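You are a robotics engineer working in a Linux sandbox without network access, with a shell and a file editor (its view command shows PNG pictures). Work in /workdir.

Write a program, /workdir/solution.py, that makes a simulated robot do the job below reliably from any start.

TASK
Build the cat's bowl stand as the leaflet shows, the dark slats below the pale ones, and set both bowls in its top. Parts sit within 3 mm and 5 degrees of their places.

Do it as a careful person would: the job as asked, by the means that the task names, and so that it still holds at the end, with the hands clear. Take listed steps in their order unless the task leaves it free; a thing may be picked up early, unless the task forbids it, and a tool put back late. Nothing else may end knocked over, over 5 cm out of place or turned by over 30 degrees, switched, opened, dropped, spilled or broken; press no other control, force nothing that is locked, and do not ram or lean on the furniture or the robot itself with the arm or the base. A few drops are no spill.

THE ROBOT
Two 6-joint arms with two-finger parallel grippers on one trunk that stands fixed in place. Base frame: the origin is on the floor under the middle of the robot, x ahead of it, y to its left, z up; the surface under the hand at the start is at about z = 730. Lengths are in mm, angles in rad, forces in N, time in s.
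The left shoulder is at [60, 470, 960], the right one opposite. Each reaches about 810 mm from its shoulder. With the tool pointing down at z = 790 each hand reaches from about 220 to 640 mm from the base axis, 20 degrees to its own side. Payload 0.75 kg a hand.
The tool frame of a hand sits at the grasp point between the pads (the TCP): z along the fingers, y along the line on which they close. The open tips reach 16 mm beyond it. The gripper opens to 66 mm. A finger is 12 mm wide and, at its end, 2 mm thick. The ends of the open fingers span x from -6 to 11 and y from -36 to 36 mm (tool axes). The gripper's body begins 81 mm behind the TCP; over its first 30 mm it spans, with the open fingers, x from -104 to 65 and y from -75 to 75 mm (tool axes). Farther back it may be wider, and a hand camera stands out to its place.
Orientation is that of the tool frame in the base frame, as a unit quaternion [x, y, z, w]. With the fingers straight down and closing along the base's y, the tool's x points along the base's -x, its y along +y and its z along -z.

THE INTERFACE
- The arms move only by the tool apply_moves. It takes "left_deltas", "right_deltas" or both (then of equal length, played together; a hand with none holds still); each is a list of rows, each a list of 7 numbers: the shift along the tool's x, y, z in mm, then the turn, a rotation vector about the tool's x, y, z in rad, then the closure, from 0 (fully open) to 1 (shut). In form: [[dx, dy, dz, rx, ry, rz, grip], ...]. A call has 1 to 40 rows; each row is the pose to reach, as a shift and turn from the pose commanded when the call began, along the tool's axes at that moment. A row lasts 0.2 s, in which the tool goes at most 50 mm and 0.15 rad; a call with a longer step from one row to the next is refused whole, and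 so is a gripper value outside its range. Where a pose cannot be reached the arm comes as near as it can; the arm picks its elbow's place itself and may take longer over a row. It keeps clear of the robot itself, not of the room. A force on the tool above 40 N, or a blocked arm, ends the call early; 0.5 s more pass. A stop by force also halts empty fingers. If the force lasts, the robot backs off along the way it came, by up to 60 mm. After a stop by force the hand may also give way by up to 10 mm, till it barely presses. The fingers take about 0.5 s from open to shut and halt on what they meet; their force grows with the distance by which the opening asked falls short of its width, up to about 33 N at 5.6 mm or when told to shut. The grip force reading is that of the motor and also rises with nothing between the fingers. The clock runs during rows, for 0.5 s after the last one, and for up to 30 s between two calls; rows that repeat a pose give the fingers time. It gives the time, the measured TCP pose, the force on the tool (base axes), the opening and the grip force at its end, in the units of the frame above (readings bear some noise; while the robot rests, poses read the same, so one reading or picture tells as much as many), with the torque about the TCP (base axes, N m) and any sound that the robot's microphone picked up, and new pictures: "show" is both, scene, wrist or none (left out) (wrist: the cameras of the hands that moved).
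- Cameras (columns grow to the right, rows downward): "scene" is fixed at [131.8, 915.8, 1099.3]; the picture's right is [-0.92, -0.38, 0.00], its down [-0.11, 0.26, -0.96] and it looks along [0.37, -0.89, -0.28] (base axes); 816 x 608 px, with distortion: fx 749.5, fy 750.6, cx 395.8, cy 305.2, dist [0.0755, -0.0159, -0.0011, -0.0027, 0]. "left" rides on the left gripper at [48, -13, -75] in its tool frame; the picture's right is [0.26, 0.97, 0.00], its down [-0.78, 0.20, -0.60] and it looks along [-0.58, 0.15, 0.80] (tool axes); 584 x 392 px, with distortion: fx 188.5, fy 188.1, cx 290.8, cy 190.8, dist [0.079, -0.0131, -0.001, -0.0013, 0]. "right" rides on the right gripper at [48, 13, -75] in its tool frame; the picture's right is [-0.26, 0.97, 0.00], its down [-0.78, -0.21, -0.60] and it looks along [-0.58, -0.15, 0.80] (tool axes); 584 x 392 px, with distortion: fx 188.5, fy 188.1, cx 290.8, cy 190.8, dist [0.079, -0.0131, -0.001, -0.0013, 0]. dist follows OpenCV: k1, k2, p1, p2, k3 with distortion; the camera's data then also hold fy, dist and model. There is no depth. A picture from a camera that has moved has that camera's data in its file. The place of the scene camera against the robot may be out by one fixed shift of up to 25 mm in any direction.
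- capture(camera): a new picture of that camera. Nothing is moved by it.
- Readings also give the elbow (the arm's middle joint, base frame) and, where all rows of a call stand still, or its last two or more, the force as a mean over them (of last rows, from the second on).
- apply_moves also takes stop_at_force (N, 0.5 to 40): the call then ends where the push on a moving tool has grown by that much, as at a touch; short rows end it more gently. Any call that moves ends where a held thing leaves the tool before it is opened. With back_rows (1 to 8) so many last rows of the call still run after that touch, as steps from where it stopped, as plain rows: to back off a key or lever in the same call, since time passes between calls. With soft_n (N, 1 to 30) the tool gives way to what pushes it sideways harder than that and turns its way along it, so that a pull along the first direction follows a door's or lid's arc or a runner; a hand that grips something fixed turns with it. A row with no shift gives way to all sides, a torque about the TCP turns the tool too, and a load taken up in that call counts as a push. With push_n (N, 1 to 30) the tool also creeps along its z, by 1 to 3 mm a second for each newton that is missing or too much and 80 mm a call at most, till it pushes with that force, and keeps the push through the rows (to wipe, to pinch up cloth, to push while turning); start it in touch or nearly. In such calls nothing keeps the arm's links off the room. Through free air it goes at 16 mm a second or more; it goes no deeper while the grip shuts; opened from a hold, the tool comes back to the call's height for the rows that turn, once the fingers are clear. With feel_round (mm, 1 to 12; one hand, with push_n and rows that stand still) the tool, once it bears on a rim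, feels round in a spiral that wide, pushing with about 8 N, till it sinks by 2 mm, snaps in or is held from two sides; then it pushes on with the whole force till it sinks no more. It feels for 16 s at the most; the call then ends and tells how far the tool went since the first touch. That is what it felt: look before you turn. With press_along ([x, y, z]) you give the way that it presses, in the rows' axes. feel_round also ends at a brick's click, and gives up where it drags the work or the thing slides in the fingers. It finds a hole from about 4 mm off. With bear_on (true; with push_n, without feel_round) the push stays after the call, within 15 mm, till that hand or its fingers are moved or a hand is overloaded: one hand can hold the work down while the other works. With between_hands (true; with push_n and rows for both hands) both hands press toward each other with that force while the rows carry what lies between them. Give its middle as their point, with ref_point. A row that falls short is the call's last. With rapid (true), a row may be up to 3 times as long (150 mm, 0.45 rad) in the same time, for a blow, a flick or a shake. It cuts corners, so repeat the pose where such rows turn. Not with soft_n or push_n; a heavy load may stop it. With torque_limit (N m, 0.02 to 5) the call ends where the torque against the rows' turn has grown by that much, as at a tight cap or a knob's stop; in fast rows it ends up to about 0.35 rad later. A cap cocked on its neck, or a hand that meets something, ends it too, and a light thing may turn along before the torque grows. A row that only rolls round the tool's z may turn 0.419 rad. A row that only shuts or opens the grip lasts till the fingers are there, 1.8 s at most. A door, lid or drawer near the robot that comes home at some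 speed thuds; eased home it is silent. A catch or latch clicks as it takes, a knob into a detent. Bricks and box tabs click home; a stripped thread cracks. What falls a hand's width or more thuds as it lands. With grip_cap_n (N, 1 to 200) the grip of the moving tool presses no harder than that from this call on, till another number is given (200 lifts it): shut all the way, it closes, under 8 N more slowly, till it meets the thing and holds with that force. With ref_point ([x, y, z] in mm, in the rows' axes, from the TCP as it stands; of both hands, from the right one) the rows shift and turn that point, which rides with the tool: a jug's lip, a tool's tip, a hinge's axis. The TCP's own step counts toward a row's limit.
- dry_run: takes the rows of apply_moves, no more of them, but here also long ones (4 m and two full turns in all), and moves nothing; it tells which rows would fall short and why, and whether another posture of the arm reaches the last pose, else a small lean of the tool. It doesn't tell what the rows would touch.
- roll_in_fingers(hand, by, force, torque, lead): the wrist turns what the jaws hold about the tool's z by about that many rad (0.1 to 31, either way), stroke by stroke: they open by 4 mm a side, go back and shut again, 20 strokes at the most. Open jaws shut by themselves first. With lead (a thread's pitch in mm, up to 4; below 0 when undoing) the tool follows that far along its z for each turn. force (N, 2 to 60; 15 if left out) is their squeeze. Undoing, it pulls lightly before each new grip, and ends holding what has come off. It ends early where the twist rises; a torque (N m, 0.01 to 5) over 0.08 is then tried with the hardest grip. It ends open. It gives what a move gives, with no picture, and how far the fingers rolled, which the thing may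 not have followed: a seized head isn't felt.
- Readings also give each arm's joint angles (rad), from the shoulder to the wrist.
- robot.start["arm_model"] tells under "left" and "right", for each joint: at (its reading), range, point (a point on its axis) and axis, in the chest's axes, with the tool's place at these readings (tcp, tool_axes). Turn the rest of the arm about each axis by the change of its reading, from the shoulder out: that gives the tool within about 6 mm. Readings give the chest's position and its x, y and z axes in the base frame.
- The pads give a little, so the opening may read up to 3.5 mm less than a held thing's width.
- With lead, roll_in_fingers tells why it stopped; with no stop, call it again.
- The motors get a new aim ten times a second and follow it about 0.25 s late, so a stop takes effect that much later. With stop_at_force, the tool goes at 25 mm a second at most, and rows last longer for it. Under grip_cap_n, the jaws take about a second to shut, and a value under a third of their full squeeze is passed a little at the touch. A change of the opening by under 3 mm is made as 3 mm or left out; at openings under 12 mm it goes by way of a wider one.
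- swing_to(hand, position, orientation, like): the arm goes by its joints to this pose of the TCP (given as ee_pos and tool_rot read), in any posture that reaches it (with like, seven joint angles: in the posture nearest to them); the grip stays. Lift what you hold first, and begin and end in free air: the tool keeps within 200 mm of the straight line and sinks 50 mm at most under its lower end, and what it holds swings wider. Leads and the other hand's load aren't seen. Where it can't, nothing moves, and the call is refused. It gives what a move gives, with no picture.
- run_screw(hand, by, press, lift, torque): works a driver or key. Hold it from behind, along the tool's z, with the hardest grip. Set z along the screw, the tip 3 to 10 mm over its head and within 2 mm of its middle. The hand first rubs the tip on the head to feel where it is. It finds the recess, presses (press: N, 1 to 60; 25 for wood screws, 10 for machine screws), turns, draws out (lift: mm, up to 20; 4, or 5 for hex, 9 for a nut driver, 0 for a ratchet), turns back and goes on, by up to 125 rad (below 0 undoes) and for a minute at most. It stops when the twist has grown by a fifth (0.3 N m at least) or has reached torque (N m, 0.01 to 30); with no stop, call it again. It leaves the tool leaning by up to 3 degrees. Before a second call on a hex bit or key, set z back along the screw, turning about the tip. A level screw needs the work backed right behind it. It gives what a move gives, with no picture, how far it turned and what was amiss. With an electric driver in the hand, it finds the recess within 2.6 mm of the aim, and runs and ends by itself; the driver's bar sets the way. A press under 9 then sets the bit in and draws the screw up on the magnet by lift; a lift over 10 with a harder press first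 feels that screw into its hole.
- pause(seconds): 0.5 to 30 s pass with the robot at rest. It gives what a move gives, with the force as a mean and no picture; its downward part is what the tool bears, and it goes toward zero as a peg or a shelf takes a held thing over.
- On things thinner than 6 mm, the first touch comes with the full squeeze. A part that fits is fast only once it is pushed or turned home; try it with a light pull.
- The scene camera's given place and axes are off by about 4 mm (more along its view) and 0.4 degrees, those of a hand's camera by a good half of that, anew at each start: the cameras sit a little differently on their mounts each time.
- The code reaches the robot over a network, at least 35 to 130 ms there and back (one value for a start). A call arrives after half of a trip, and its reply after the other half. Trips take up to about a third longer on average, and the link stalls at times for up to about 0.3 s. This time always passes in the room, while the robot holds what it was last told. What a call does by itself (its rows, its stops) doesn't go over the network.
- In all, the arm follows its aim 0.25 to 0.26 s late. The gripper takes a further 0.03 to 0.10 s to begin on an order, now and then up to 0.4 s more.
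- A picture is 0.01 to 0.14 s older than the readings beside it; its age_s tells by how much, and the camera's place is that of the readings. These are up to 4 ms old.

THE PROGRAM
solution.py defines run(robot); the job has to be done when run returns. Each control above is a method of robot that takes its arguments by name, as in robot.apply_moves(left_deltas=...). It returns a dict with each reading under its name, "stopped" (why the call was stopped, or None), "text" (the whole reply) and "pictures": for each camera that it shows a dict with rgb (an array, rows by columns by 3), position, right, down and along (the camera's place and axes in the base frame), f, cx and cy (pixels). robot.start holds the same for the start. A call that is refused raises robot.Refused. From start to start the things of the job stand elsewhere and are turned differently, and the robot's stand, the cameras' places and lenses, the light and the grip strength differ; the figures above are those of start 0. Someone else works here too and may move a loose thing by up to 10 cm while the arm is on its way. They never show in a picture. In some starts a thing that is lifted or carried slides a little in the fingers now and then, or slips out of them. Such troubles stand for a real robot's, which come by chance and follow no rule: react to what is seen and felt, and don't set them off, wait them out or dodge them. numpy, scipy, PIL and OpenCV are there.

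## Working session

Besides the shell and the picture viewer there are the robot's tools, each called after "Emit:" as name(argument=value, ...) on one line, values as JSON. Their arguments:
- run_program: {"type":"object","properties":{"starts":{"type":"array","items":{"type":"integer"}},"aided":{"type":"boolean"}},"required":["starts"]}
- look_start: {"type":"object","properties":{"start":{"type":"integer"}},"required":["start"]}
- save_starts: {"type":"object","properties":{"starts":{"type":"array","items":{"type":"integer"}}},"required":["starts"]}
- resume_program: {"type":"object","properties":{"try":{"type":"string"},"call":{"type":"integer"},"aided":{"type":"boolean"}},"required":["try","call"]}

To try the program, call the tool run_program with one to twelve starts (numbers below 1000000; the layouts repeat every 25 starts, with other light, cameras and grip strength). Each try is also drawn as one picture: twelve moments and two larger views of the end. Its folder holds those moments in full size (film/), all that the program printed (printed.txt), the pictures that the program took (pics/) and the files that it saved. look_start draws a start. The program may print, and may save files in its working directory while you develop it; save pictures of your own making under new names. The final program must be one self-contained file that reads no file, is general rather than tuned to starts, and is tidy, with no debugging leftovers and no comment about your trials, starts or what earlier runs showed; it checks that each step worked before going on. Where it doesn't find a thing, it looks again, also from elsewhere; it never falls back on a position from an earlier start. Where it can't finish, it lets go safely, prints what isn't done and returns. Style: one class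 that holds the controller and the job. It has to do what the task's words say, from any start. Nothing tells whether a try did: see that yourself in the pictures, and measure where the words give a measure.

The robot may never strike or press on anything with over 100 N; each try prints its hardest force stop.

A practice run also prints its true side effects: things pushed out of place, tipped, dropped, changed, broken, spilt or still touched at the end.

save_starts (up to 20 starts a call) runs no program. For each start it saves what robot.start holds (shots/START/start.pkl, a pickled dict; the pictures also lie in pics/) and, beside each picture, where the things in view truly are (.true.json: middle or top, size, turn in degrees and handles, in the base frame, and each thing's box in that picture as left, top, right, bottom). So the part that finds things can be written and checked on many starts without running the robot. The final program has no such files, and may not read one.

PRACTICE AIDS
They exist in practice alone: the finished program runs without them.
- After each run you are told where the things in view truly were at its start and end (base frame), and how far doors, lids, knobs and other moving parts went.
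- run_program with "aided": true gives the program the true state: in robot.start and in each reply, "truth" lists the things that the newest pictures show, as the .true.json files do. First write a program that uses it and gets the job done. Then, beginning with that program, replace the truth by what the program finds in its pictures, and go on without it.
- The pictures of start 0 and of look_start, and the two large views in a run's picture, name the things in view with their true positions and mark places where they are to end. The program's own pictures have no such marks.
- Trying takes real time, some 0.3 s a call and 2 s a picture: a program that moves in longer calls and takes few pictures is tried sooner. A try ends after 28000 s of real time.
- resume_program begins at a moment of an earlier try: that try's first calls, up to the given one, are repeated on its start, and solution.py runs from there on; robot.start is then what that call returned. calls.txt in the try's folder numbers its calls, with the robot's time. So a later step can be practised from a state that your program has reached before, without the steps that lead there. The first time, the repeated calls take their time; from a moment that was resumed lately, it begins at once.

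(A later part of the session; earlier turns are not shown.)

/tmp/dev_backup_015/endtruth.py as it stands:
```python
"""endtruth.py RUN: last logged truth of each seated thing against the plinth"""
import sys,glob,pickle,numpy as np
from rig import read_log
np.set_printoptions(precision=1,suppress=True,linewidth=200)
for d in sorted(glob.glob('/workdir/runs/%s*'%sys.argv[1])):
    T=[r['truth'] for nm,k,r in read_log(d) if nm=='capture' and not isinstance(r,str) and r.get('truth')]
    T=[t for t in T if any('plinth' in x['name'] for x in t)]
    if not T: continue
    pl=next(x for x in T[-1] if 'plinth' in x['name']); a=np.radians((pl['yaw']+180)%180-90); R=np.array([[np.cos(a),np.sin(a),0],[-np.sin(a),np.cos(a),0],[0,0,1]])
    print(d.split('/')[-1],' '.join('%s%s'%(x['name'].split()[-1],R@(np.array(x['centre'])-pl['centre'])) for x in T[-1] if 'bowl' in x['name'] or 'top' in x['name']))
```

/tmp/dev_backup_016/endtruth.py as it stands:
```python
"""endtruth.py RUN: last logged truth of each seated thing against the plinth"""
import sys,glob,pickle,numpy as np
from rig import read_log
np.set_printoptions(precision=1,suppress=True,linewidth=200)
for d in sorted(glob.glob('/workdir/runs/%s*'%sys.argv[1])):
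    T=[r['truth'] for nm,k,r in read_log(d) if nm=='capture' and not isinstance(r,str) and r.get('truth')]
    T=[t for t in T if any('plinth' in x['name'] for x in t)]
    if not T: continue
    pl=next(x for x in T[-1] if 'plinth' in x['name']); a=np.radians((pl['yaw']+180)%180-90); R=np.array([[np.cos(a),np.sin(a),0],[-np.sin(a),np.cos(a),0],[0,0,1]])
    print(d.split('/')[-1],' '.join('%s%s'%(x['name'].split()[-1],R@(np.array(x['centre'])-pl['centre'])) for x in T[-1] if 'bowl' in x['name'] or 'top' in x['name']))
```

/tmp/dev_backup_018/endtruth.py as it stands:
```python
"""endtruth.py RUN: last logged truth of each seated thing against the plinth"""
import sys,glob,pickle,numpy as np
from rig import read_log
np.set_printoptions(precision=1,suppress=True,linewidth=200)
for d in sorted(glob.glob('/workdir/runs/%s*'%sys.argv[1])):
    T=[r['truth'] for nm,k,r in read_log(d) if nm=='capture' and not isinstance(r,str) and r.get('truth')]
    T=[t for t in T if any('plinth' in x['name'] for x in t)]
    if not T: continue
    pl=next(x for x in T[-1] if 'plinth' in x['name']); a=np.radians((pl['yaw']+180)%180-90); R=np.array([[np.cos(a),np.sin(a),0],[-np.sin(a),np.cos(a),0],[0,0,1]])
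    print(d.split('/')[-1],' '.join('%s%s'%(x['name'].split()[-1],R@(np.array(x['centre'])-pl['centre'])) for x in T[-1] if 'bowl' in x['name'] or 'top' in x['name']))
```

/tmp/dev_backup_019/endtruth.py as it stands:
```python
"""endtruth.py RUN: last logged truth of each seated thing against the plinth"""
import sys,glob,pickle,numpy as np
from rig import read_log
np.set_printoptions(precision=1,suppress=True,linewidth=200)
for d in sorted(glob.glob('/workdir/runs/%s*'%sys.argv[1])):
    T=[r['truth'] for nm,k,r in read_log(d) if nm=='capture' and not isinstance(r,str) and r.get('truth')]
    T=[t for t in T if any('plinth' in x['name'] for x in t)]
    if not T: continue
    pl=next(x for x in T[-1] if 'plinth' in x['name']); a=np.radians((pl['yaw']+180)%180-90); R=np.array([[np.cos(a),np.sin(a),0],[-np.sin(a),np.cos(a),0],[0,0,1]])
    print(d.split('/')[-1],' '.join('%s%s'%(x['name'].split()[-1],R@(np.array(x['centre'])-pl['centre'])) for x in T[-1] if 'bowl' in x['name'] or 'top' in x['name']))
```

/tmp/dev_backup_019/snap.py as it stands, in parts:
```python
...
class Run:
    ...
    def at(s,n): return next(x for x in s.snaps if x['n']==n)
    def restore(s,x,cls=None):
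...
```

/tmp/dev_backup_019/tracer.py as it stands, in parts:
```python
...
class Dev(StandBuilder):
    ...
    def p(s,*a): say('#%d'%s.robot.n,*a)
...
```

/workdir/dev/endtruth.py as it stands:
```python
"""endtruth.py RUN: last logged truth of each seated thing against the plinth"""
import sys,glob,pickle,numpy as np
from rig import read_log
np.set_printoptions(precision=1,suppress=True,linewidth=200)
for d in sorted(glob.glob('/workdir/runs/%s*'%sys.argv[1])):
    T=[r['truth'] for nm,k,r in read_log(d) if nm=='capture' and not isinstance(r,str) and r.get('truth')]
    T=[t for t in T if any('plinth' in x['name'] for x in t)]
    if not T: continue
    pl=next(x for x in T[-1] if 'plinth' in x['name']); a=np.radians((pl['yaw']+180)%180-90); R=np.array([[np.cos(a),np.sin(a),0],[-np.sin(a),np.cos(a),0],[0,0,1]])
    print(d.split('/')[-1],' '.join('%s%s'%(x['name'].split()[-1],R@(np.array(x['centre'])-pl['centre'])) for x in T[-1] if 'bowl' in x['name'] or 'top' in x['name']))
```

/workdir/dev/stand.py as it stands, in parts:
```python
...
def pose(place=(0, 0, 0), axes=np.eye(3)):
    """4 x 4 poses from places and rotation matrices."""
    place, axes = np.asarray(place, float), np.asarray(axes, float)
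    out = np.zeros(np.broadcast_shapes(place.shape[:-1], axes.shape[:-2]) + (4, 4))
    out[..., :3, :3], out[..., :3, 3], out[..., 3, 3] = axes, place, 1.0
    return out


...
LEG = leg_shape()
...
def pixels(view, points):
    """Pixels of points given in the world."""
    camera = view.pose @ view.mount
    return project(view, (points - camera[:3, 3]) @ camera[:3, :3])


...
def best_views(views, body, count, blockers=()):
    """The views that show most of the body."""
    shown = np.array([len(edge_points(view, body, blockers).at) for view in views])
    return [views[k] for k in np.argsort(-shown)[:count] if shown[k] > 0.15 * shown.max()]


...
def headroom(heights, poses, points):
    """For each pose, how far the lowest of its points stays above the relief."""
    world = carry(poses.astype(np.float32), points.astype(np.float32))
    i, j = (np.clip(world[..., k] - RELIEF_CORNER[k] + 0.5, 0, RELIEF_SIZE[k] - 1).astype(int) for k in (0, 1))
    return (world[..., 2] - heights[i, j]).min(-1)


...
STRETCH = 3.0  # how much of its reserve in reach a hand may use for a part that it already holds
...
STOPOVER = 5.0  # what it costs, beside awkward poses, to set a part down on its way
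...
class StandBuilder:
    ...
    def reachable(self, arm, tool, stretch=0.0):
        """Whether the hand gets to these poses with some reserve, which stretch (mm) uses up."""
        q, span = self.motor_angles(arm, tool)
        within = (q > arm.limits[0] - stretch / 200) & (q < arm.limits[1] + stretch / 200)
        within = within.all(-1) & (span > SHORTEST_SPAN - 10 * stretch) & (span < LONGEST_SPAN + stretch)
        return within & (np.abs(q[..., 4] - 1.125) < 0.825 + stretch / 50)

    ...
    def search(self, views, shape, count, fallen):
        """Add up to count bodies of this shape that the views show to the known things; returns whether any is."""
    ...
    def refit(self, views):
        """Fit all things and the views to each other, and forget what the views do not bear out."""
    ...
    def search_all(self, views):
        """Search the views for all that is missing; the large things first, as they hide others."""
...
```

Emit:
run_program(starts=[53,68,76,81,52,54,56,58], aided=true)

```text
start 53: the program ran to its end; ended at 1204 s after 716 calls; force stops 0; side effects: none; picture: runs/019_start53/film.png
truly, at the start (base frame, mm): grooved leg middle [342.0, 157.0, 789.0], turned 169.0 degrees; grooved leg middle [389.0, 239.0, 789.0], turned -46.0 degrees; grooved leg middle [450.0, 212.0, 789.0], turned 5.0 degrees; grooved leg middle [553.0, -316.0, 789.0], turned 91.0 degrees; dark side slat middle [515.0, -138.0, 758.0], turned 0.0 degrees; dark side slat middle [515.0, -206.0, 758.0], turned 0.0 degrees; pale side slat middle [515.0, -172.0, 758.0], turned 0.0 degrees; pale side slat middle [366.0, -131.0, 758.0], turned 90.0 degrees; end panel middle [435.0, 480.0, 774.0], turned 0.0 degrees; end panel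 middle [575.0, 480.0, 774.0], turned 0.0 degrees; stand top middle [520.0, 360.0, 768.0], turned 0.0 degrees; cat bowl middle [428.0, -395.0, 762.0], turned 69.0 degrees; cat bowl middle [674.0, -305.0, 763.0], turned -124.0 degrees; stand plinth middle [560.0, 62.0, 753.0], turned -90.0 degrees; bowl stand job board middle [595.0, 62.0, 745.0], turned -90.0 degrees; bowl stand leaflet middle [766.0, 62.0, 875.0], turned -90.0 degrees
truly, at the end (base frame, mm): grooved leg middle [619.0, -78.0, 797.0], turned 90.0 degrees; grooved leg middle [500.0, 202.0, 797.0], turned -90.0 degrees; grooved leg middle [620.0, 202.0, 797.0], turned 180.0 degrees; grooved leg middle [499.0, -78.0, 797.0], turned 0.0 degrees; dark side slat middle [499.0, 62.0, 781.0], turned 90.0 degrees; pale side slat middle [500.0, 62.0, 812.0], turned 90.0 degrees; end panel middle [560.0, 202.0, 797.0], turned 180.0 degrees; stand top middle [560.0, 62.0, 837.0], turned 90.0 degrees; cat bowl middle [559.0, -5.0, 828.0], turned 174.0 degrees; cat bowl middle [559.0, 128.0, 828.0], turned -84.0 degrees; scrap tray middle [612.0, -450.0, 741.0], turned -90.0 degrees
The stand is built and both bowls are in it.

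start 68: the program ran to its end; ended at 1182 s after 698 calls; force stops 0; side effects: none; picture: runs/019_start68/film.png
truly, at the start (base frame, mm): grooved leg middle [364.0, 1.0, 789.0], turned -115.0 degrees; grooved leg middle [363.0, 158.0, 789.0], turned -149.0 degrees; grooved leg middle [352.0, 65.0, 789.0], turned 30.0 degrees; grooved leg middle [453.0, 19.0, 789.0], turned -89.0 degrees; dark side slat middle [515.0, -138.0, 758.0], turned 0.0 degrees; dark side slat middle [515.0, -206.0, 758.0], turned 0.0 degrees; pale side slat middle [536.0, -239.0, 758.0], turned 0.0 degrees; pale side slat middle [357.0, -270.0, 758.0], turned 87.0 degrees; end panel middle [435.0, 480.0, 774.0], turned 0.0 degrees; end panel middle [575.0, 480.0, 774.0], turned 0.0 degrees; stand top middle [520.0, 360.0, 768.0], turned 0.0 degrees; cat bowl middle [440.0, -323.0, 763.0], turned -90.0 degrees; cat bowl middle [590.0, -323.0, 763.0], turned -90.0 degrees; stand plinth middle [560.0, 62.0, 753.0], turned -90.0 degrees; bowl stand job board middle [595.0, 62.0, 745.0], turned -90.0 degrees
truly, at the end (base frame, mm): grooved leg middle [620.0, -78.0, 797.0], turned 90.0 degrees; grooved leg middle [500.0, 202.0, 797.0], turned -90.0 degrees; grooved leg middle [620.0, 202.0, 797.0], turned -180.0 degrees; grooved leg middle [500.0, -78.0, 797.0], turned 0.0 degrees; dark side slat middle [500.0, 62.0, 781.0], turned 90.0 degrees; pale side slat middle [500.0, 61.0, 812.0], turned 90.0 degrees; end panel middle [559.0, 202.0, 797.0], turned 0.0 degrees; stand top middle [560.0, 62.0, 837.0], turned -90.0 degrees; cat bowl middle [560.0, 128.0, 828.0], turned -77.0 degrees; cat bowl middle [559.0, -4.0, 828.0], turned -106.0 degrees; scrap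 tray middle [612.0, -450.0, 741.0], turned -90.0 degrees
The stand is built and both bowls are in it.

start 76: the program ran to its end; ended at 1635 s after 889 calls; force stops 0; side effects: none; picture: runs/019_start76/film.png
truly, at the start (base frame, mm): grooved leg middle [468.0, -42.0, 774.0], turned -62.0 degrees; grooved leg middle [366.0, -79.0, 789.0], turned 100.0 degrees; grooved leg middle [334.0, 20.0, 756.0], turned -113.0 degrees; grooved leg middle [359.0, -22.0, 789.0], turned 49.0 degrees; dark side slat middle [515.0, -138.0, 758.0], turned 0.0 degrees; dark side slat middle [515.0, -206.0, 758.0], turned 0.0 degrees; pale side slat middle [515.0, -172.0, 758.0], turned 0.0 degrees; pale side slat middle [515.0, -240.0, 758.0], turned 0.0 degrees; end panel middle [435.0, 480.0, 774.0], turned 0.0 degrees; end panel middle [575.0, 480.0, 774.0], turned 0.0 degrees; stand top middle [520.0, 360.0, 768.0], turned 0.0 degrees; cat bowl middle [407.0, -382.0, 763.0], turned -74.0 degrees; cat bowl middle [609.0, -319.0, 763.0], turned 89.0 degrees; stand plinth middle [560.0, 62.0, 753.0], turned -90.0 degrees; bowl stand job board middle [595.0, 62.0, 745.0], turned -90.0 degrees
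truly, at the end (base frame, mm): grooved leg middle [620.0, 202.0, 797.0], turned -180.0 degrees; grooved leg middle [499.0, -78.0, 797.0], turned 0.0 degrees; grooved leg middle [619.0, -78.0, 797.0], turned 180.0 degrees; grooved leg middle [500.0, 202.0, 797.0], turned -90.0 degrees; dark side slat middle [500.0, 62.0, 781.0], turned 90.0 degrees; pale side slat middle [500.0, 61.0, 812.0], turned 90.0 degrees; end panel middle [561.0, 202.0, 797.0], turned 0.0 degrees; stand top middle [560.0, 62.0, 837.0], turned -90.0 degrees; cat bowl middle [559.0, 128.0, 828.0], turned -162.0 degrees; cat bowl middle [559.0, -3.0, 828.0], turned 71.0 degrees; scrap tray middle [612.0, -450.0, 741.0], turned -90.0 degrees; clogged filter middle [695.0, -450.0, 747.0], turned -90.0 degrees
The stand is built and both bowls are in it.

start 81: the program ran to its end; ended at 1376 s after 775 calls; force stops 0; side effects: none; picture: runs/019_start81/film.png
truly, at the start (base frame, mm): grooved leg middle [350.0, 176.0, 789.0], turned -160.0 degrees; grooved leg middle [449.0, 133.0, 789.0], turned 17.0 degrees; grooved leg middle [348.0, 100.0, 789.0], turned -180.0 degrees; grooved leg middle [441.0, -93.0, 789.0], turned 135.0 degrees; dark side slat middle [515.0, -138.0, 758.0], turned 0.0 degrees; dark side slat middle [515.0, -206.0, 758.0], turned 0.0 degrees; pale side slat middle [515.0, -172.0, 758.0], turned 0.0 degrees; pale side slat middle [515.0, -240.0, 758.0], turned 0.0 degrees; end panel middle [435.0, 480.0, 774.0], turned 0.0 degrees; end panel middle [575.0, 480.0, 774.0], turned 0.0 degrees; stand top middle [520.0, 360.0, 768.0], turned 0.0 degrees; cat bowl middle [440.0, -323.0, 763.0], turned -90.0 degrees; cat bowl middle [590.0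, -323.0, 763.0], turned -90.0 degrees; stand plinth middle [560.0, 62.0, 753.0], turned -90.0 degrees; bowl stand job board middle [595.0, 62.0, 745.0], turned -90.0 degrees
truly, at the end (base frame, mm): grooved leg middle [500.0, 202.0, 797.0], turned -90.0 degrees; grooved leg middle [620.0, 202.0, 797.0], turned 180.0 degrees; grooved leg middle [619.0, -78.0, 797.0], turned 90.0 degrees; grooved leg middle [499.0, -78.0, 797.0], turned 0.0 degrees; dark side slat middle [500.0, 62.0, 781.0], turned 90.0 degrees; pale side slat middle [500.0, 62.0, 812.0], turned 90.0 degrees; end panel middle [560.0, -78.0, 797.0], turned 0.0 degrees; stand top middle [560.0, 62.0, 837.0], turned 90.0 degrees; cat bowl middle [559.0, 128.0, 828.0], turned -121.0 degrees; cat bowl middle [559.0, -4.0, 828.0], turned -151.0 degrees; scrap tray middle [612.0, -450.0, 741.0], turned -90.0 degrees
The stand is built and both bowls are in it.

start 52: the program ran to its end; ended at 1366 s after 561 calls; force stops 0; side effects: none; picture: runs/019_start52/film.png
truly, at the start (base frame, mm): grooved leg middle [366.0, 173.0, 789.0], turned 35.0 degrees; grooved leg middle [373.0, 234.0, 789.0], turned -13.0 degrees; grooved leg middle [376.0, -92.0, 789.0], turned 11.0 degrees; grooved leg middle [346.0, -148.0, 789.0], turned 37.0 degrees; dark side slat middle [515.0, -138.0, 758.0], turned 0.0 degrees; dark side slat middle [515.0, -206.0, 758.0], turned 0.0 degrees; pale side slat middle [515.0, -172.0, 758.0], turned 0.0 degrees; pale side slat middle [515.0, -240.0, 758.0], turned 0.0 degrees; end panel middle [435.0, 480.0, 774.0], turned 0.0 degrees; end panel middle [575.0, 480.0, 774.0], turned 0.0 degrees; stand top middle [520.0, 360.0, 768.0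], turned 0.0 degrees; cat bowl middle [440.0, -323.0, 763.0], turned -90.0 degrees; cat bowl middle [590.0, -323.0, 763.0], turned -90.0 degrees; stand plinth middle [560.0, 62.0, 753.0], turned -90.0 degrees; bowl stand job board middle [595.0, 62.0, 745.0], turned -90.0 degrees; scrap tray middle [612.0, -450.0, 741.0], turned -90.0 degrees
truly, at the end (base frame, mm): grooved leg middle [499.0, 202.0, 797.0], turned -90.0 degrees; grooved leg middle [619.0, 203.0, 797.0], turned -180.0 degrees; grooved leg middle [500.0, -78.0, 797.0], turned 0.0 degrees; grooved leg middle [617.0, -113.0, 763.0], turned 78.0 degrees; dark side slat middle [515.0, -140.0, 758.0], turned 0.0 degrees; dark side slat middle [515.0, -206.0, 758.0], turned 0.0 degrees; pale side slat middle [515.0, -172.0, 758.0], turned 0.0 degrees; pale side slat middle [515.0, -240.0, 758.0], turned 0.0 degrees; end panel middle [435.0, 480.0, 774.0], turned 0.0 degrees; end panel middle [575.0, 480.0, 774.0], turned 0.0 degrees; stand top middle [520.0, 360.0, 768.0], turned 0.0 degrees; cat bowl middle [440.0, -323.0, 763.0], turned -90.0 degrees; cat bowl middle [590.0, -323.0, 763.0], turned -90.0 degrees; scrap tray middle [612.0, -450.0, 741.0], turned -90.0 degrees
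Stopped because no leg is found within reach
Not done: far right leg, far dark slat, near dark slat, far pale slat, near pale slat, right end panel, left end panel, top, right bowl, left bowl

start 54: the program ran to its end; ended at 1355 s after 806 calls; force stops 0; side effects: none; picture: runs/019_start54/film.png
truly, at the start (base frame, mm): grooved leg middle [349.0, -84.0, 789.0], turned 53.0 degrees; grooved leg middle [471.0, 98.0, 776.0], turned -113.0 degrees; grooved leg middle [384.0, 215.0, 789.0], turned 167.0 degrees; grooved leg middle [353.0, -175.0, 789.0], turned -161.0 degrees; dark side slat middle [515.0, -138.0, 758.0], turned 0.0 degrees; dark side slat middle [515.0, -206.0, 758.0], turned 0.0 degrees; pale side slat middle [515.0, -172.0, 758.0], turned 0.0 degrees; pale side slat middle [515.0, -240.0, 758.0], turned 0.0 degrees; end panel middle [435.0, 480.0, 774.0], turned 0.0 degrees; end panel middle [575.0, 480.0, 774.0], turned 0.0 degrees; stand top middle [520.0, 360.0, 768.0], turned 0.0 degrees; cat bowl middle [418.0, -386.0, 763.0], turned 129.0 degrees; cat bowl middle [590.0, -323.0, 763.0], turned -90.0 degrees; stand plinth middle [560.0, 62.0, 753.0], turned -90.0 degrees; bowl stand job board middle [595.0, 62.0, 745.0], turned -90.0 degrees
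truly, at the end (base frame, mm): grooved leg middle [500.0, -78.0, 797.0], turned 0.0 degrees; grooved leg middle [620.0, -78.0, 797.0], turned 90.0 degrees; grooved leg middle [620.0, 202.0, 797.0], turned -180.0 degrees; grooved leg middle [500.0, 202.0, 797.0], turned -90.0 degrees; dark side slat middle [500.0, 62.0, 781.0], turned 90.0 degrees; pale side slat middle [500.0, 62.0, 812.0], turned 90.0 degrees; end panel middle [560.0, 202.0, 797.0], turned 0.0 degrees; stand top middle [560.0, 62.0, 837.0], turned -90.0 degrees; cat bowl middle [560.0, 129.0, 828.0], turned 175.0 degrees; cat bowl middle [560.0, -4.0, 828.0], turned -150.0 degrees; scrap tray middle [612.0, -450.0, 741.0], turned -90.0 degrees; clogged filter middle [695.0, -450.0, 747.0], turned -90.0 degrees
The stand is built and both bowls are in it.

start 56: the program ran to its end; ended at 1268 s after 765 calls; force stops 0; side effects: none; picture: runs/019_start56/film.png
truly, at the start (base frame, mm): grooved leg middle [350.0, 176.0, 789.0], turned -160.0 degrees; grooved leg middle [449.0, 133.0, 789.0], turned 17.0 degrees; grooved leg middle [348.0, 100.0, 789.0], turned -180.0 degrees; grooved leg middle [441.0, -93.0, 789.0], turned 135.0 degrees; dark side slat middle [515.0, -138.0, 758.0], turned 0.0 degrees; dark side slat middle [515.0, -206.0, 758.0], turned 0.0 degrees; pale side slat middle [515.0, -172.0, 758.0], turned 0.0 degrees; pale side slat middle [515.0, -240.0, 758.0], turned 0.0 degrees; end panel middle [435.0, 480.0, 774.0], turned 0.0 degrees; end panel middle [575.0, 480.0, 774.0], turned 0.0 degrees; stand top middle [520.0, 360.0, 768.0], turned 0.0 degrees; cat bowl middle [440.0, -323.0, 763.0], turned -90.0 degrees; cat bowl middle [590.0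, -323.0, 763.0], turned -90.0 degrees; stand plinth middle [560.0, 62.0, 753.0], turned -90.0 degrees; bowl stand job board middle [595.0, 62.0, 745.0], turned -90.0 degrees
truly, at the end (base frame, mm): grooved leg middle [499.0, 202.0, 797.0], turned -90.0 degrees; grooved leg middle [619.0, 203.0, 797.0], turned -180.0 degrees; grooved leg middle [620.0, -77.0, 797.0], turned 90.0 degrees; grooved leg middle [500.0, -78.0, 797.0], turned 0.0 degrees; dark side slat middle [499.0, 62.0, 781.0], turned 90.0 degrees; pale side slat middle [499.0, 62.0, 812.0], turned 90.0 degrees; end panel middle [560.0, -78.0, 797.0], turned -180.0 degrees; stand top middle [559.0, 62.0, 837.0], turned 90.0 degrees; cat bowl middle [559.0, -4.0, 828.0], turned -90.0 degrees; cat bowl middle [559.0, 131.0, 828.0], turned -89.0 degrees; scrap tray middle [612.0, -450.0, 741.0], turned -90.0 degrees
The stand is built and both bowls are in it.

start 58: the program ran to its end; ended at 1284 s after 737 calls; force stops 0; side effects: none; picture: runs/019_start58/film.png
truly, at the start (base frame, mm): grooved leg middle [378.0, 210.0, 789.0], turned 111.0 degrees; grooved leg middle [353.0, 22.0, 789.0], turned -21.0 degrees; grooved leg middle [453.0, 128.0, 789.0], turned -91.0 degrees; grooved leg middle [345.0, -68.0, 789.0], turned 83.0 degrees; dark side slat middle [515.0, -138.0, 758.0], turned 0.0 degrees; dark side slat middle [515.0, -206.0, 758.0], turned 0.0 degrees; pale side slat middle [515.0, -172.0, 758.0], turned 0.0 degrees; pale side slat middle [515.0, -240.0, 758.0], turned 0.0 degrees; end panel middle [435.0, 480.0, 774.0], turned 0.0 degrees; end panel middle [575.0, 480.0, 774.0], turned 0.0 degrees; stand top middle [520.0, 360.0, 768.0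], turned 0.0 degrees; cat bowl middle [440.0, -323.0, 763.0], turned -90.0 degrees; cat bowl middle [590.0, -323.0, 763.0], turned -90.0 degrees; stand plinth middle [560.0, 62.0, 753.0], turned -90.0 degrees; bowl stand job board middle [595.0, 62.0, 745.0], turned -90.0 degrees
truly, at the end (base frame, mm): grooved leg middle [500.0, 202.0, 797.0], turned -90.0 degrees; grooved leg middle [500.0, -78.0, 797.0], turned 0.0 degrees; grooved leg middle [620.0, 203.0, 797.0], turned -180.0 degrees; grooved leg middle [620.0, -77.0, 797.0], turned 90.0 degrees; dark side slat middle [500.0, 62.0, 781.0], turned 90.0 degrees; pale side slat middle [500.0, 62.0, 812.0], turned 90.0 degrees; end panel middle [561.0, -77.0, 797.0], turned -180.0 degrees; end panel middle [560.0, 202.0, 797.0], turned 0.0 degrees; stand top middle [560.0, 62.0, 837.0], turned 90.0 degrees; cat bowl middle [559.0, 129.0, 828.0], turned -178.0 degrees; cat bowl middle [561.0, -3.0, 828.0], turned -119.0 degrees; scrap tray middle [612.0, -450.0, 741.0], turned -90.0 degrees; clogged filter middle [695.0, -450.0, 747.0], turned -90.0 degrees
The stand is built and both bowls are in it.
```

```bash
cd /workdir/dev; export OMP_NUM_THREADS=1 OPENBLAS_NUM_THREADS=1; python endtruth.py 019; grep -n "OFF\|PUT.*bowl" ../runs/019_start56/trace.txt | cut -c1-140; tail -22 ../runs/019_start56/trace.txt | cut -c1-170; echo; grep -n "DROPPED\|FOUND\|FORGET\|TROUBLE\|PICK" ../runs/019_start52/trace.txt | cut -c1-150
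```

```text
019_start52 top[-40. 297.  15.] bowl[-120. -386.   10.] bowl[  30. -386.   10.]
019_start53 top[ 0.  0. 84.] bowl[ -1. -67.  75.] bowl[-1. 66. 75.] board[35.  0. -8.] leaflet[206.   0. 122.]
019_start54 top[ 0.  0. 84.] bowl[ 0. 67. 75.] bowl[  0. -66.  75.] board[35.  0. -8.] leaflet[206.   0. 122.]
019_start56 top[-1.  0. 84.] bowl[ -1. -66.  75.] bowl[-1. 66. 75.] board[35.  0. -8.] leaflet[206.   0. 122.]
019_start58 top[ 0.  0. 84.] bowl[-1. 67. 75.] bowl[  1. -65.  75.] board[35.  0. -8.] leaflet[206.   0. 122.]
019_start68 top[ 0.  0. 84.] bowl[ 0. 66. 75.] bowl[ -1. -66.  75.] board[35.  0. -8.] leaflet[218.  -1. 122.]
019_start76 top[ 0.  0. 84.] bowl[-1. 66. 75.] bowl[ -1. -65.  75.] board[35.  0. -8.] leaflet[206.   0. 122.]
019_start81 top[ 0.  0. 84.] bowl[-1. 66. 75.] bowl[ -1. -66.  75.] board[35.  0. -8.] leaflet[206.   0. 122.]
266:#597 PUT right bowl [561. -20. 846.] h-12/l1
274:#614   OFF right [-0.5  1.6] truth [-1.  2.] 0.85 h-12/l1
275:#617   OFF right [-0.1  2.5] truth [-1.  2.] 0.91 h0/l45
279:#625   OFF right [-0.5 -0.4] truth [-1.  0.] 0.87 h-11/l2
311:#716 PUT left bowl [561. 112. 846.] h-4/l1
319:#733   OFF left [-1.5 -0.9] truth [-2.  0.] 0.90 h-4/l2
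320:#736   OFF left [-2.6  2. ] truth [-2.  0.] 0.93 h30/l40
324:#744   OFF left [1.3 1. ] truth [1. 2.] 0.91 h-4/l2
325:#747   OFF left [2.2 0. ] truth [1. 2.] 0.83 h-105/l30
329:#755   OFF left [ 0.2 -1.2] truth [-1.  0.] 0.89 h-4/l2
330:#758   OFF left [0.3 0.4] truth [-1.  0.] 0.89 h45/l20
#720   low [0.8 -1.0 0.3|-0.1 -0.2 -0.3] F2 h 47.2..47.5
#721   watch l 0.83 n=[121] [0.0 0.0 -0.0|-0.1 0.1 -0.0] goal [0.5 -1.2 47.8|-0.2 0.0 -0.3]
#722   down [-1.7 0.0 -0.3|-0.0 0.1 -0.0] F2 h 31.6..31.8
#724   watch ls 0.82 n=[121   1] [0.0 0.0 -0.1|-0.2 -0.2 0.2] goal [-1.7 0.2 31.8|0.2 -0.0 -0.1]
#725   down [-0.6 0.3 -0.2|-0.2 -0.1 -0.3] F1 h 22.0..22.4
#731   look ls 0.91 n=[133   5] [-1.4 -0.5 0.4|0.3 0.5 0.0] goal [-1.5 -0.6 0.4|0.3 0.5 0.1]
#733   OFF left [-1.5 -0.9] truth [-2.  0.] 0.90 h-4/l2
#736   OFF left [-2.6  2. ] truth [-2.  0.] 0.93 h30/l40
#737   shut 0.0
#738   low [1.6 0.2 0.3|0.2 0.0 0.2] F0 
#739   down [-0.6 -1.6 2.5|-0.3 -0.3 -0.2] F1 
#744   OFF left [1.3 1. ] truth [1. 2.] 0.91 h-4/l2
#747   OFF left [2.2 0. ] truth [1. 2.] 0.83 h-105/l30
#748   shut 0.0
#749   low [0.5 0.1 -1.6|0.0 0.2 0.2] F1 
#750   down [1.8 1.7 -0.9|0.0 0.2 0.4] F-1 
#755   OFF left [ 0.2 -1.2] truth [-1.  0.] 0.89 h-4/l2
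#758   OFF left [0.3 0.4] truth [-1.  0.] 0.89 h45/l20
#759   shut 0.0
#760   low [-1.5 0.5 -2.3|-0.1 0.2 0.2] F1 
#761   down [-1.1 -1.1 0.4|0.0 0.0 0.0] F-1 
real 1320 s cpu 157 undone []

2:#49 FOUND 15 MISSING []
3:#50 PICK leg [ 370. -134.  789.] right [ 0.  0. 18.] h-52/l44 cost 1.9 open 41 for far right leg
10:#61 DROPPED leg at [605. -68. 949.] opening 0.0
11:#61 TROUBLE the right hand was stopped: injected drop
13:#62 FORGET leg [637. -63. 918.] 0.91
14:#113 FOUND leg[641, -101, 764]:0.84 MISSING []
15:#113 PICK leg [398. 248. 789.] left [0. 0. 7.] h167/l22 cost 0.8 open 41 for far left leg
31:#142 PICK leg [400. -78. 789.] right [0. 0. 7.] h10/l7 cost 0.1 open 41 for near right leg
45:#167 PICK leg [391. 187. 789.] left [0. 0. 7.] h34/l0 cost 0.1 open 41 for near left leg
62:#200 FORGET leg [ 641. -101.  764.] 0.79
63:#200 TROUBLE no leg is found within reach
64:#243 FOUND leg[641, -101, 763]:0.86 MISSING []
65:#243 FORGET leg [ 641. -101.  763.] 0.86
66:#243 TROUBLE no leg is found within reach
67:#289 FOUND leg[641, -101, 763]:0.83 MISSING []
68:#289 FORGET leg [ 641. -101.  763.] 0.83
69:#289 TROUBLE no leg is found within reach
70:#333 FOUND leg[641, -101, 763]:0.83 MISSING []
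71:#333 FORGET leg [ 641. -101.  763.] 0.83
72:#333 TROUBLE no leg is found within reach
73:#379 FOUND leg[641, -101, 763]:0.86 MISSING []
74:#379 FORGET leg [ 641. -101.  763.] 0.86
75:#379 TROUBLE no leg is found within reach
76:#425 FOUND leg[641, -101, 763]:0.83 MISSING []
77:#425 FORGET leg [ 641. -101.  763.] 0.83
78:#425 TROUBLE no leg is found within reach
79:#469 FOUND leg[641, -101, 763]:0.85 MISSING []
80:#469 FORGET leg [ 641. -101.  763.] 0.85
81:#469 TROUBLE no leg is found within reach
82:#515 FOUND leg[641, -101, 763]:0.84 MISSING []
83:#515 FORGET leg [ 641. -101.  763.] 0.84
84:#515 TROUBLE no leg is found within reach
85:#561 FOUND leg[641, -101, 763]:0.85 MISSING []
86:#561 FORGET leg [ 641. -101.  763.] 0.85
87:#561 TROUBLE no leg is found within reach
```

```bash
cd /workdir/dev; grep -h "OFF" ../runs/01[789]_*/trace.txt | cut -c1-90 | awk '{$1="";print}' | head -90 | paste - - | column -t -s$'\t'
```

```text
bash: column: command not found
```

```bash
cd /workdir/dev; python - <<'EOF'
import glob,re,numpy as np
E=[];P=[];F=[]
for f in sorted(glob.glob('../runs/01[789]_*/trace.txt')):
    seq=[]
    for l in open(f):
        if 'PUT' in l and seq: seq=[]
        m=re.search(r'OFF (\w+) \[(.*?)\] truth \[(.*?)\] ([\d.]+) h(-?\d+)/l(-?\d+)',l)
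        if m:
            seq.append((np.array(m[2].split(),float),np.array(m[3].split(),float),int(m[6])))
            k=len(seq)-1
            if k==0: F.append(seq[0][1])
            if k%2==0: E.append(seq[k][0]-seq[k][1])
            if k%2==0 and k:
                way=-seq[k-2][0]/np.linalg.norm(seq[k-2][0]); c=np.array([-way[1],way[0]])
                P.append((-seq[k-2][1]@way,seq[k][1]@way,(seq[k][1]-seq[k-2][1])@c,np.linalg.norm(seq[k][1])))
E=np.array(E);P=np.array(P);print('meas err',len(E),E.mean(0).round(2),E.std(0).round(2),np.abs(E).max(0)); print('first',np.sort(np.linalg.norm(F,axis=1)).round(1))
print('before, overshoot, side, final'); print(P.round(1).tolist()); print(P.mean(0).round(2),P.std(0).round(2))
EOF
export OMP_NUM_THREADS=1 OPENBLAS_NUM_THREADS=1; python - <<'EOF'
from snap import *
import cv2
r=Run('019_start52'); b,views,_=r.restore(r.at(243)); b.refit(views); b.search_all(views)
leg=next(t for t in b.things if t.shape is LEG and not t.seat); print(leg.pose.round(2),b.plinth.pose[:3,3])
crops=[]
for v in best_views(views,leg,3,b.things):
    u,w=pixels(v,leg.pose[None,:3,3])[0].astype(int); p=np.pad(v.rgb,((90,90),(90,90),(0,0))); crops.append(cv2.resize(p[w:w+180,u:u+180],None,fx=2,fy=2))
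cv2.imwrite('/workdir/v/a.png',np.clip(np.hstack(crops),0,255).astype(np.uint8)[...,::-1])
room=b.room(leg,0,4,STOPOVER,STRETCH)
for a in b.arms.values():
    tools=((leg.pose@LEG.twins)[:,None]@LEG.grasps).reshape(-1,4,4); ok=(tools[:,2,2]<-.4)&(np.abs(tools[:,2,1])<.75); re=ok&b.reachable(a,tools,3)
    print(a.name,ok.sum(),re.sum(),np.sort(headroom(room.tight,tools[re],room.hand))[::-1][:5].round(1) if re.any() else '')
EOF
```

```text
meas err 74 [ 0.18 -0.27] [0.54 0.71] [1.4 3.2]
first [0.  1.  1.  1.  1.  1.  1.  1.  1.  1.4 1.4 1.4 1.4 1.4 1.4 1.4 2.  2.
 2.  2.  2.  2.2 2.2 2.2 2.2 2.2 2.2 2.2 2.2 3.  3.2 3.6]
before, overshoot, side, final
[[2.9, -1.0, 0.5, 1.0], [0.7, 2.2, 0.2, 2.2], [1.0, 3.0, -0.5, 3.0], [3.0, 3.0, -1.0, 3.2], [1.4, 3.0, 0.8, 3.2], [3.1, -2.2, 0.4, 2.2], [1.4, 1.4, -0.6, 1.4], [1.4, 0.0, 0.1, 0.0], [3.2, 2.2, 0.0, 2.2], [2.1, 2.3, 0.8, 2.3], [0.9, 3.0, -0.7, 3.0], [3.0, 2.1, 0.4, 2.2], [1.9, 0.2, -0.5, 1.0], [0.0, 3.0, 0.0, 3.2], [1.9, 2.2, 0.4, 2.2], [2.2, 0.9, 0.3, 1.0], [3.5, -3.2, 1.0, 3.2], [3.1, -1.0, 0.8, 1.0], [2.1, 0.9, 0.2, 1.4], [0.4, 0.9, -0.4, 2.0], [2.1, -1.4, 0.7, 1.4], [1.4, -0.7, -0.7, 1.0], [2.0, 1.0, 0.0, 1.0], [2.2, 0.0, 0.3, 0.0], [1.3, -0.3, 0.3, 1.0], [0.9, 0.0, -0.5, 0.0], [1.9, 0.0, -0.6, 0.0], [2.2, 0.0, 0.1, 0.0], [2.2, -0.3, 0.5, 1.0], [2.1, -0.1, 0.2, 1.0], [1.4, 0.0, -0.2, 0.0], [1.0, 1.0, 0.2, 1.0], [2.2, -0.3, -0.6, 1.0], [1.7, 1.9, 0.2, 2.2], [2.0, 0.8, 0.4, 1.0], [1.4, -1.4, 0.0, 1.4], [1.4, 1.4, 0.1, 1.4], [1.0, -1.0, 0.0, 1.0], [1.4, 0.0, 0.0, 0.0], [2.2, -0.9, 0.6, 1.0], [0.8, -0.8, 0.0, 1.0], [0.8, 0.6, -0.2, 1.0]]
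[1.79 0.53 0.08 1.41] [0.81 1.5  0.47 0.96]
#242 FOUND 15 MISSING []
[[  -0.      0.08   -1.    641.02]
 [  -0.92    0.39    0.04 -101.01]
 [   0.39    0.92    0.07  763.32]
 [   0.      0.      0.      1.  ]] [584.35  75.36 754.96]
left 2040 0 
right 2040 258 [-39.2 -39.2 -43.3 -43.3 -51.8]
```

View /workdir/v/a.png

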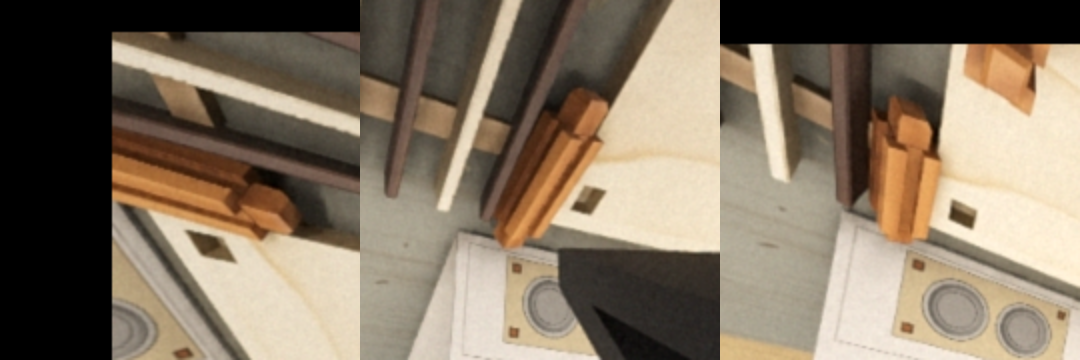

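```bash
cd /workdir/dev; python - <<'EOF'
import glob,re,numpy as np
for f in sorted(glob.glob('../runs/01[789]_*/trace.txt')):
    k=0
    for l in open(f):
        if 'PUT' in l: k=0
        m=re.search(r'OFF (\w+) \[(.*?)\] truth \[(.*?)\] ([\d.]+) h(-?\d+)/l(-?\d+)',l)
        if m:
            e=np.array(m[2].split(),float)-np.array(m[3].split(),float)
            if k%2==0 and np.linalg.norm(e)>1.3: print(f[8:20],l.strip())
            k+=1
EOF
```

```text
017_start50/ #795   OFF right [ 2.2 -2.5] truth [1. 0.] 0.81 h89/l40
017_start51/ #792   OFF left [ 0.3 -1.9] truth [0. 0.] 0.90 h-104/l30
017_start67/ #864   OFF right [ 1.3 -0. ] truth [ 0. -1.] 0.95 h15/l44
017_start68/ #795   OFF right [2.3 0.7] truth [3. 2.] 0.89 h-13/l1
017_start68/ #815   OFF right [-0.4 -3.2] truth [1. 0.] 0.86 h75/l29
017_start68/ #880   OFF left [ 1.8 -0.9] truth [1. 1.] 0.95 h-14/l34
019_start56/ #755   OFF left [ 0.2 -1.2] truth [-1.  0.] 0.89 h-4/l2
```

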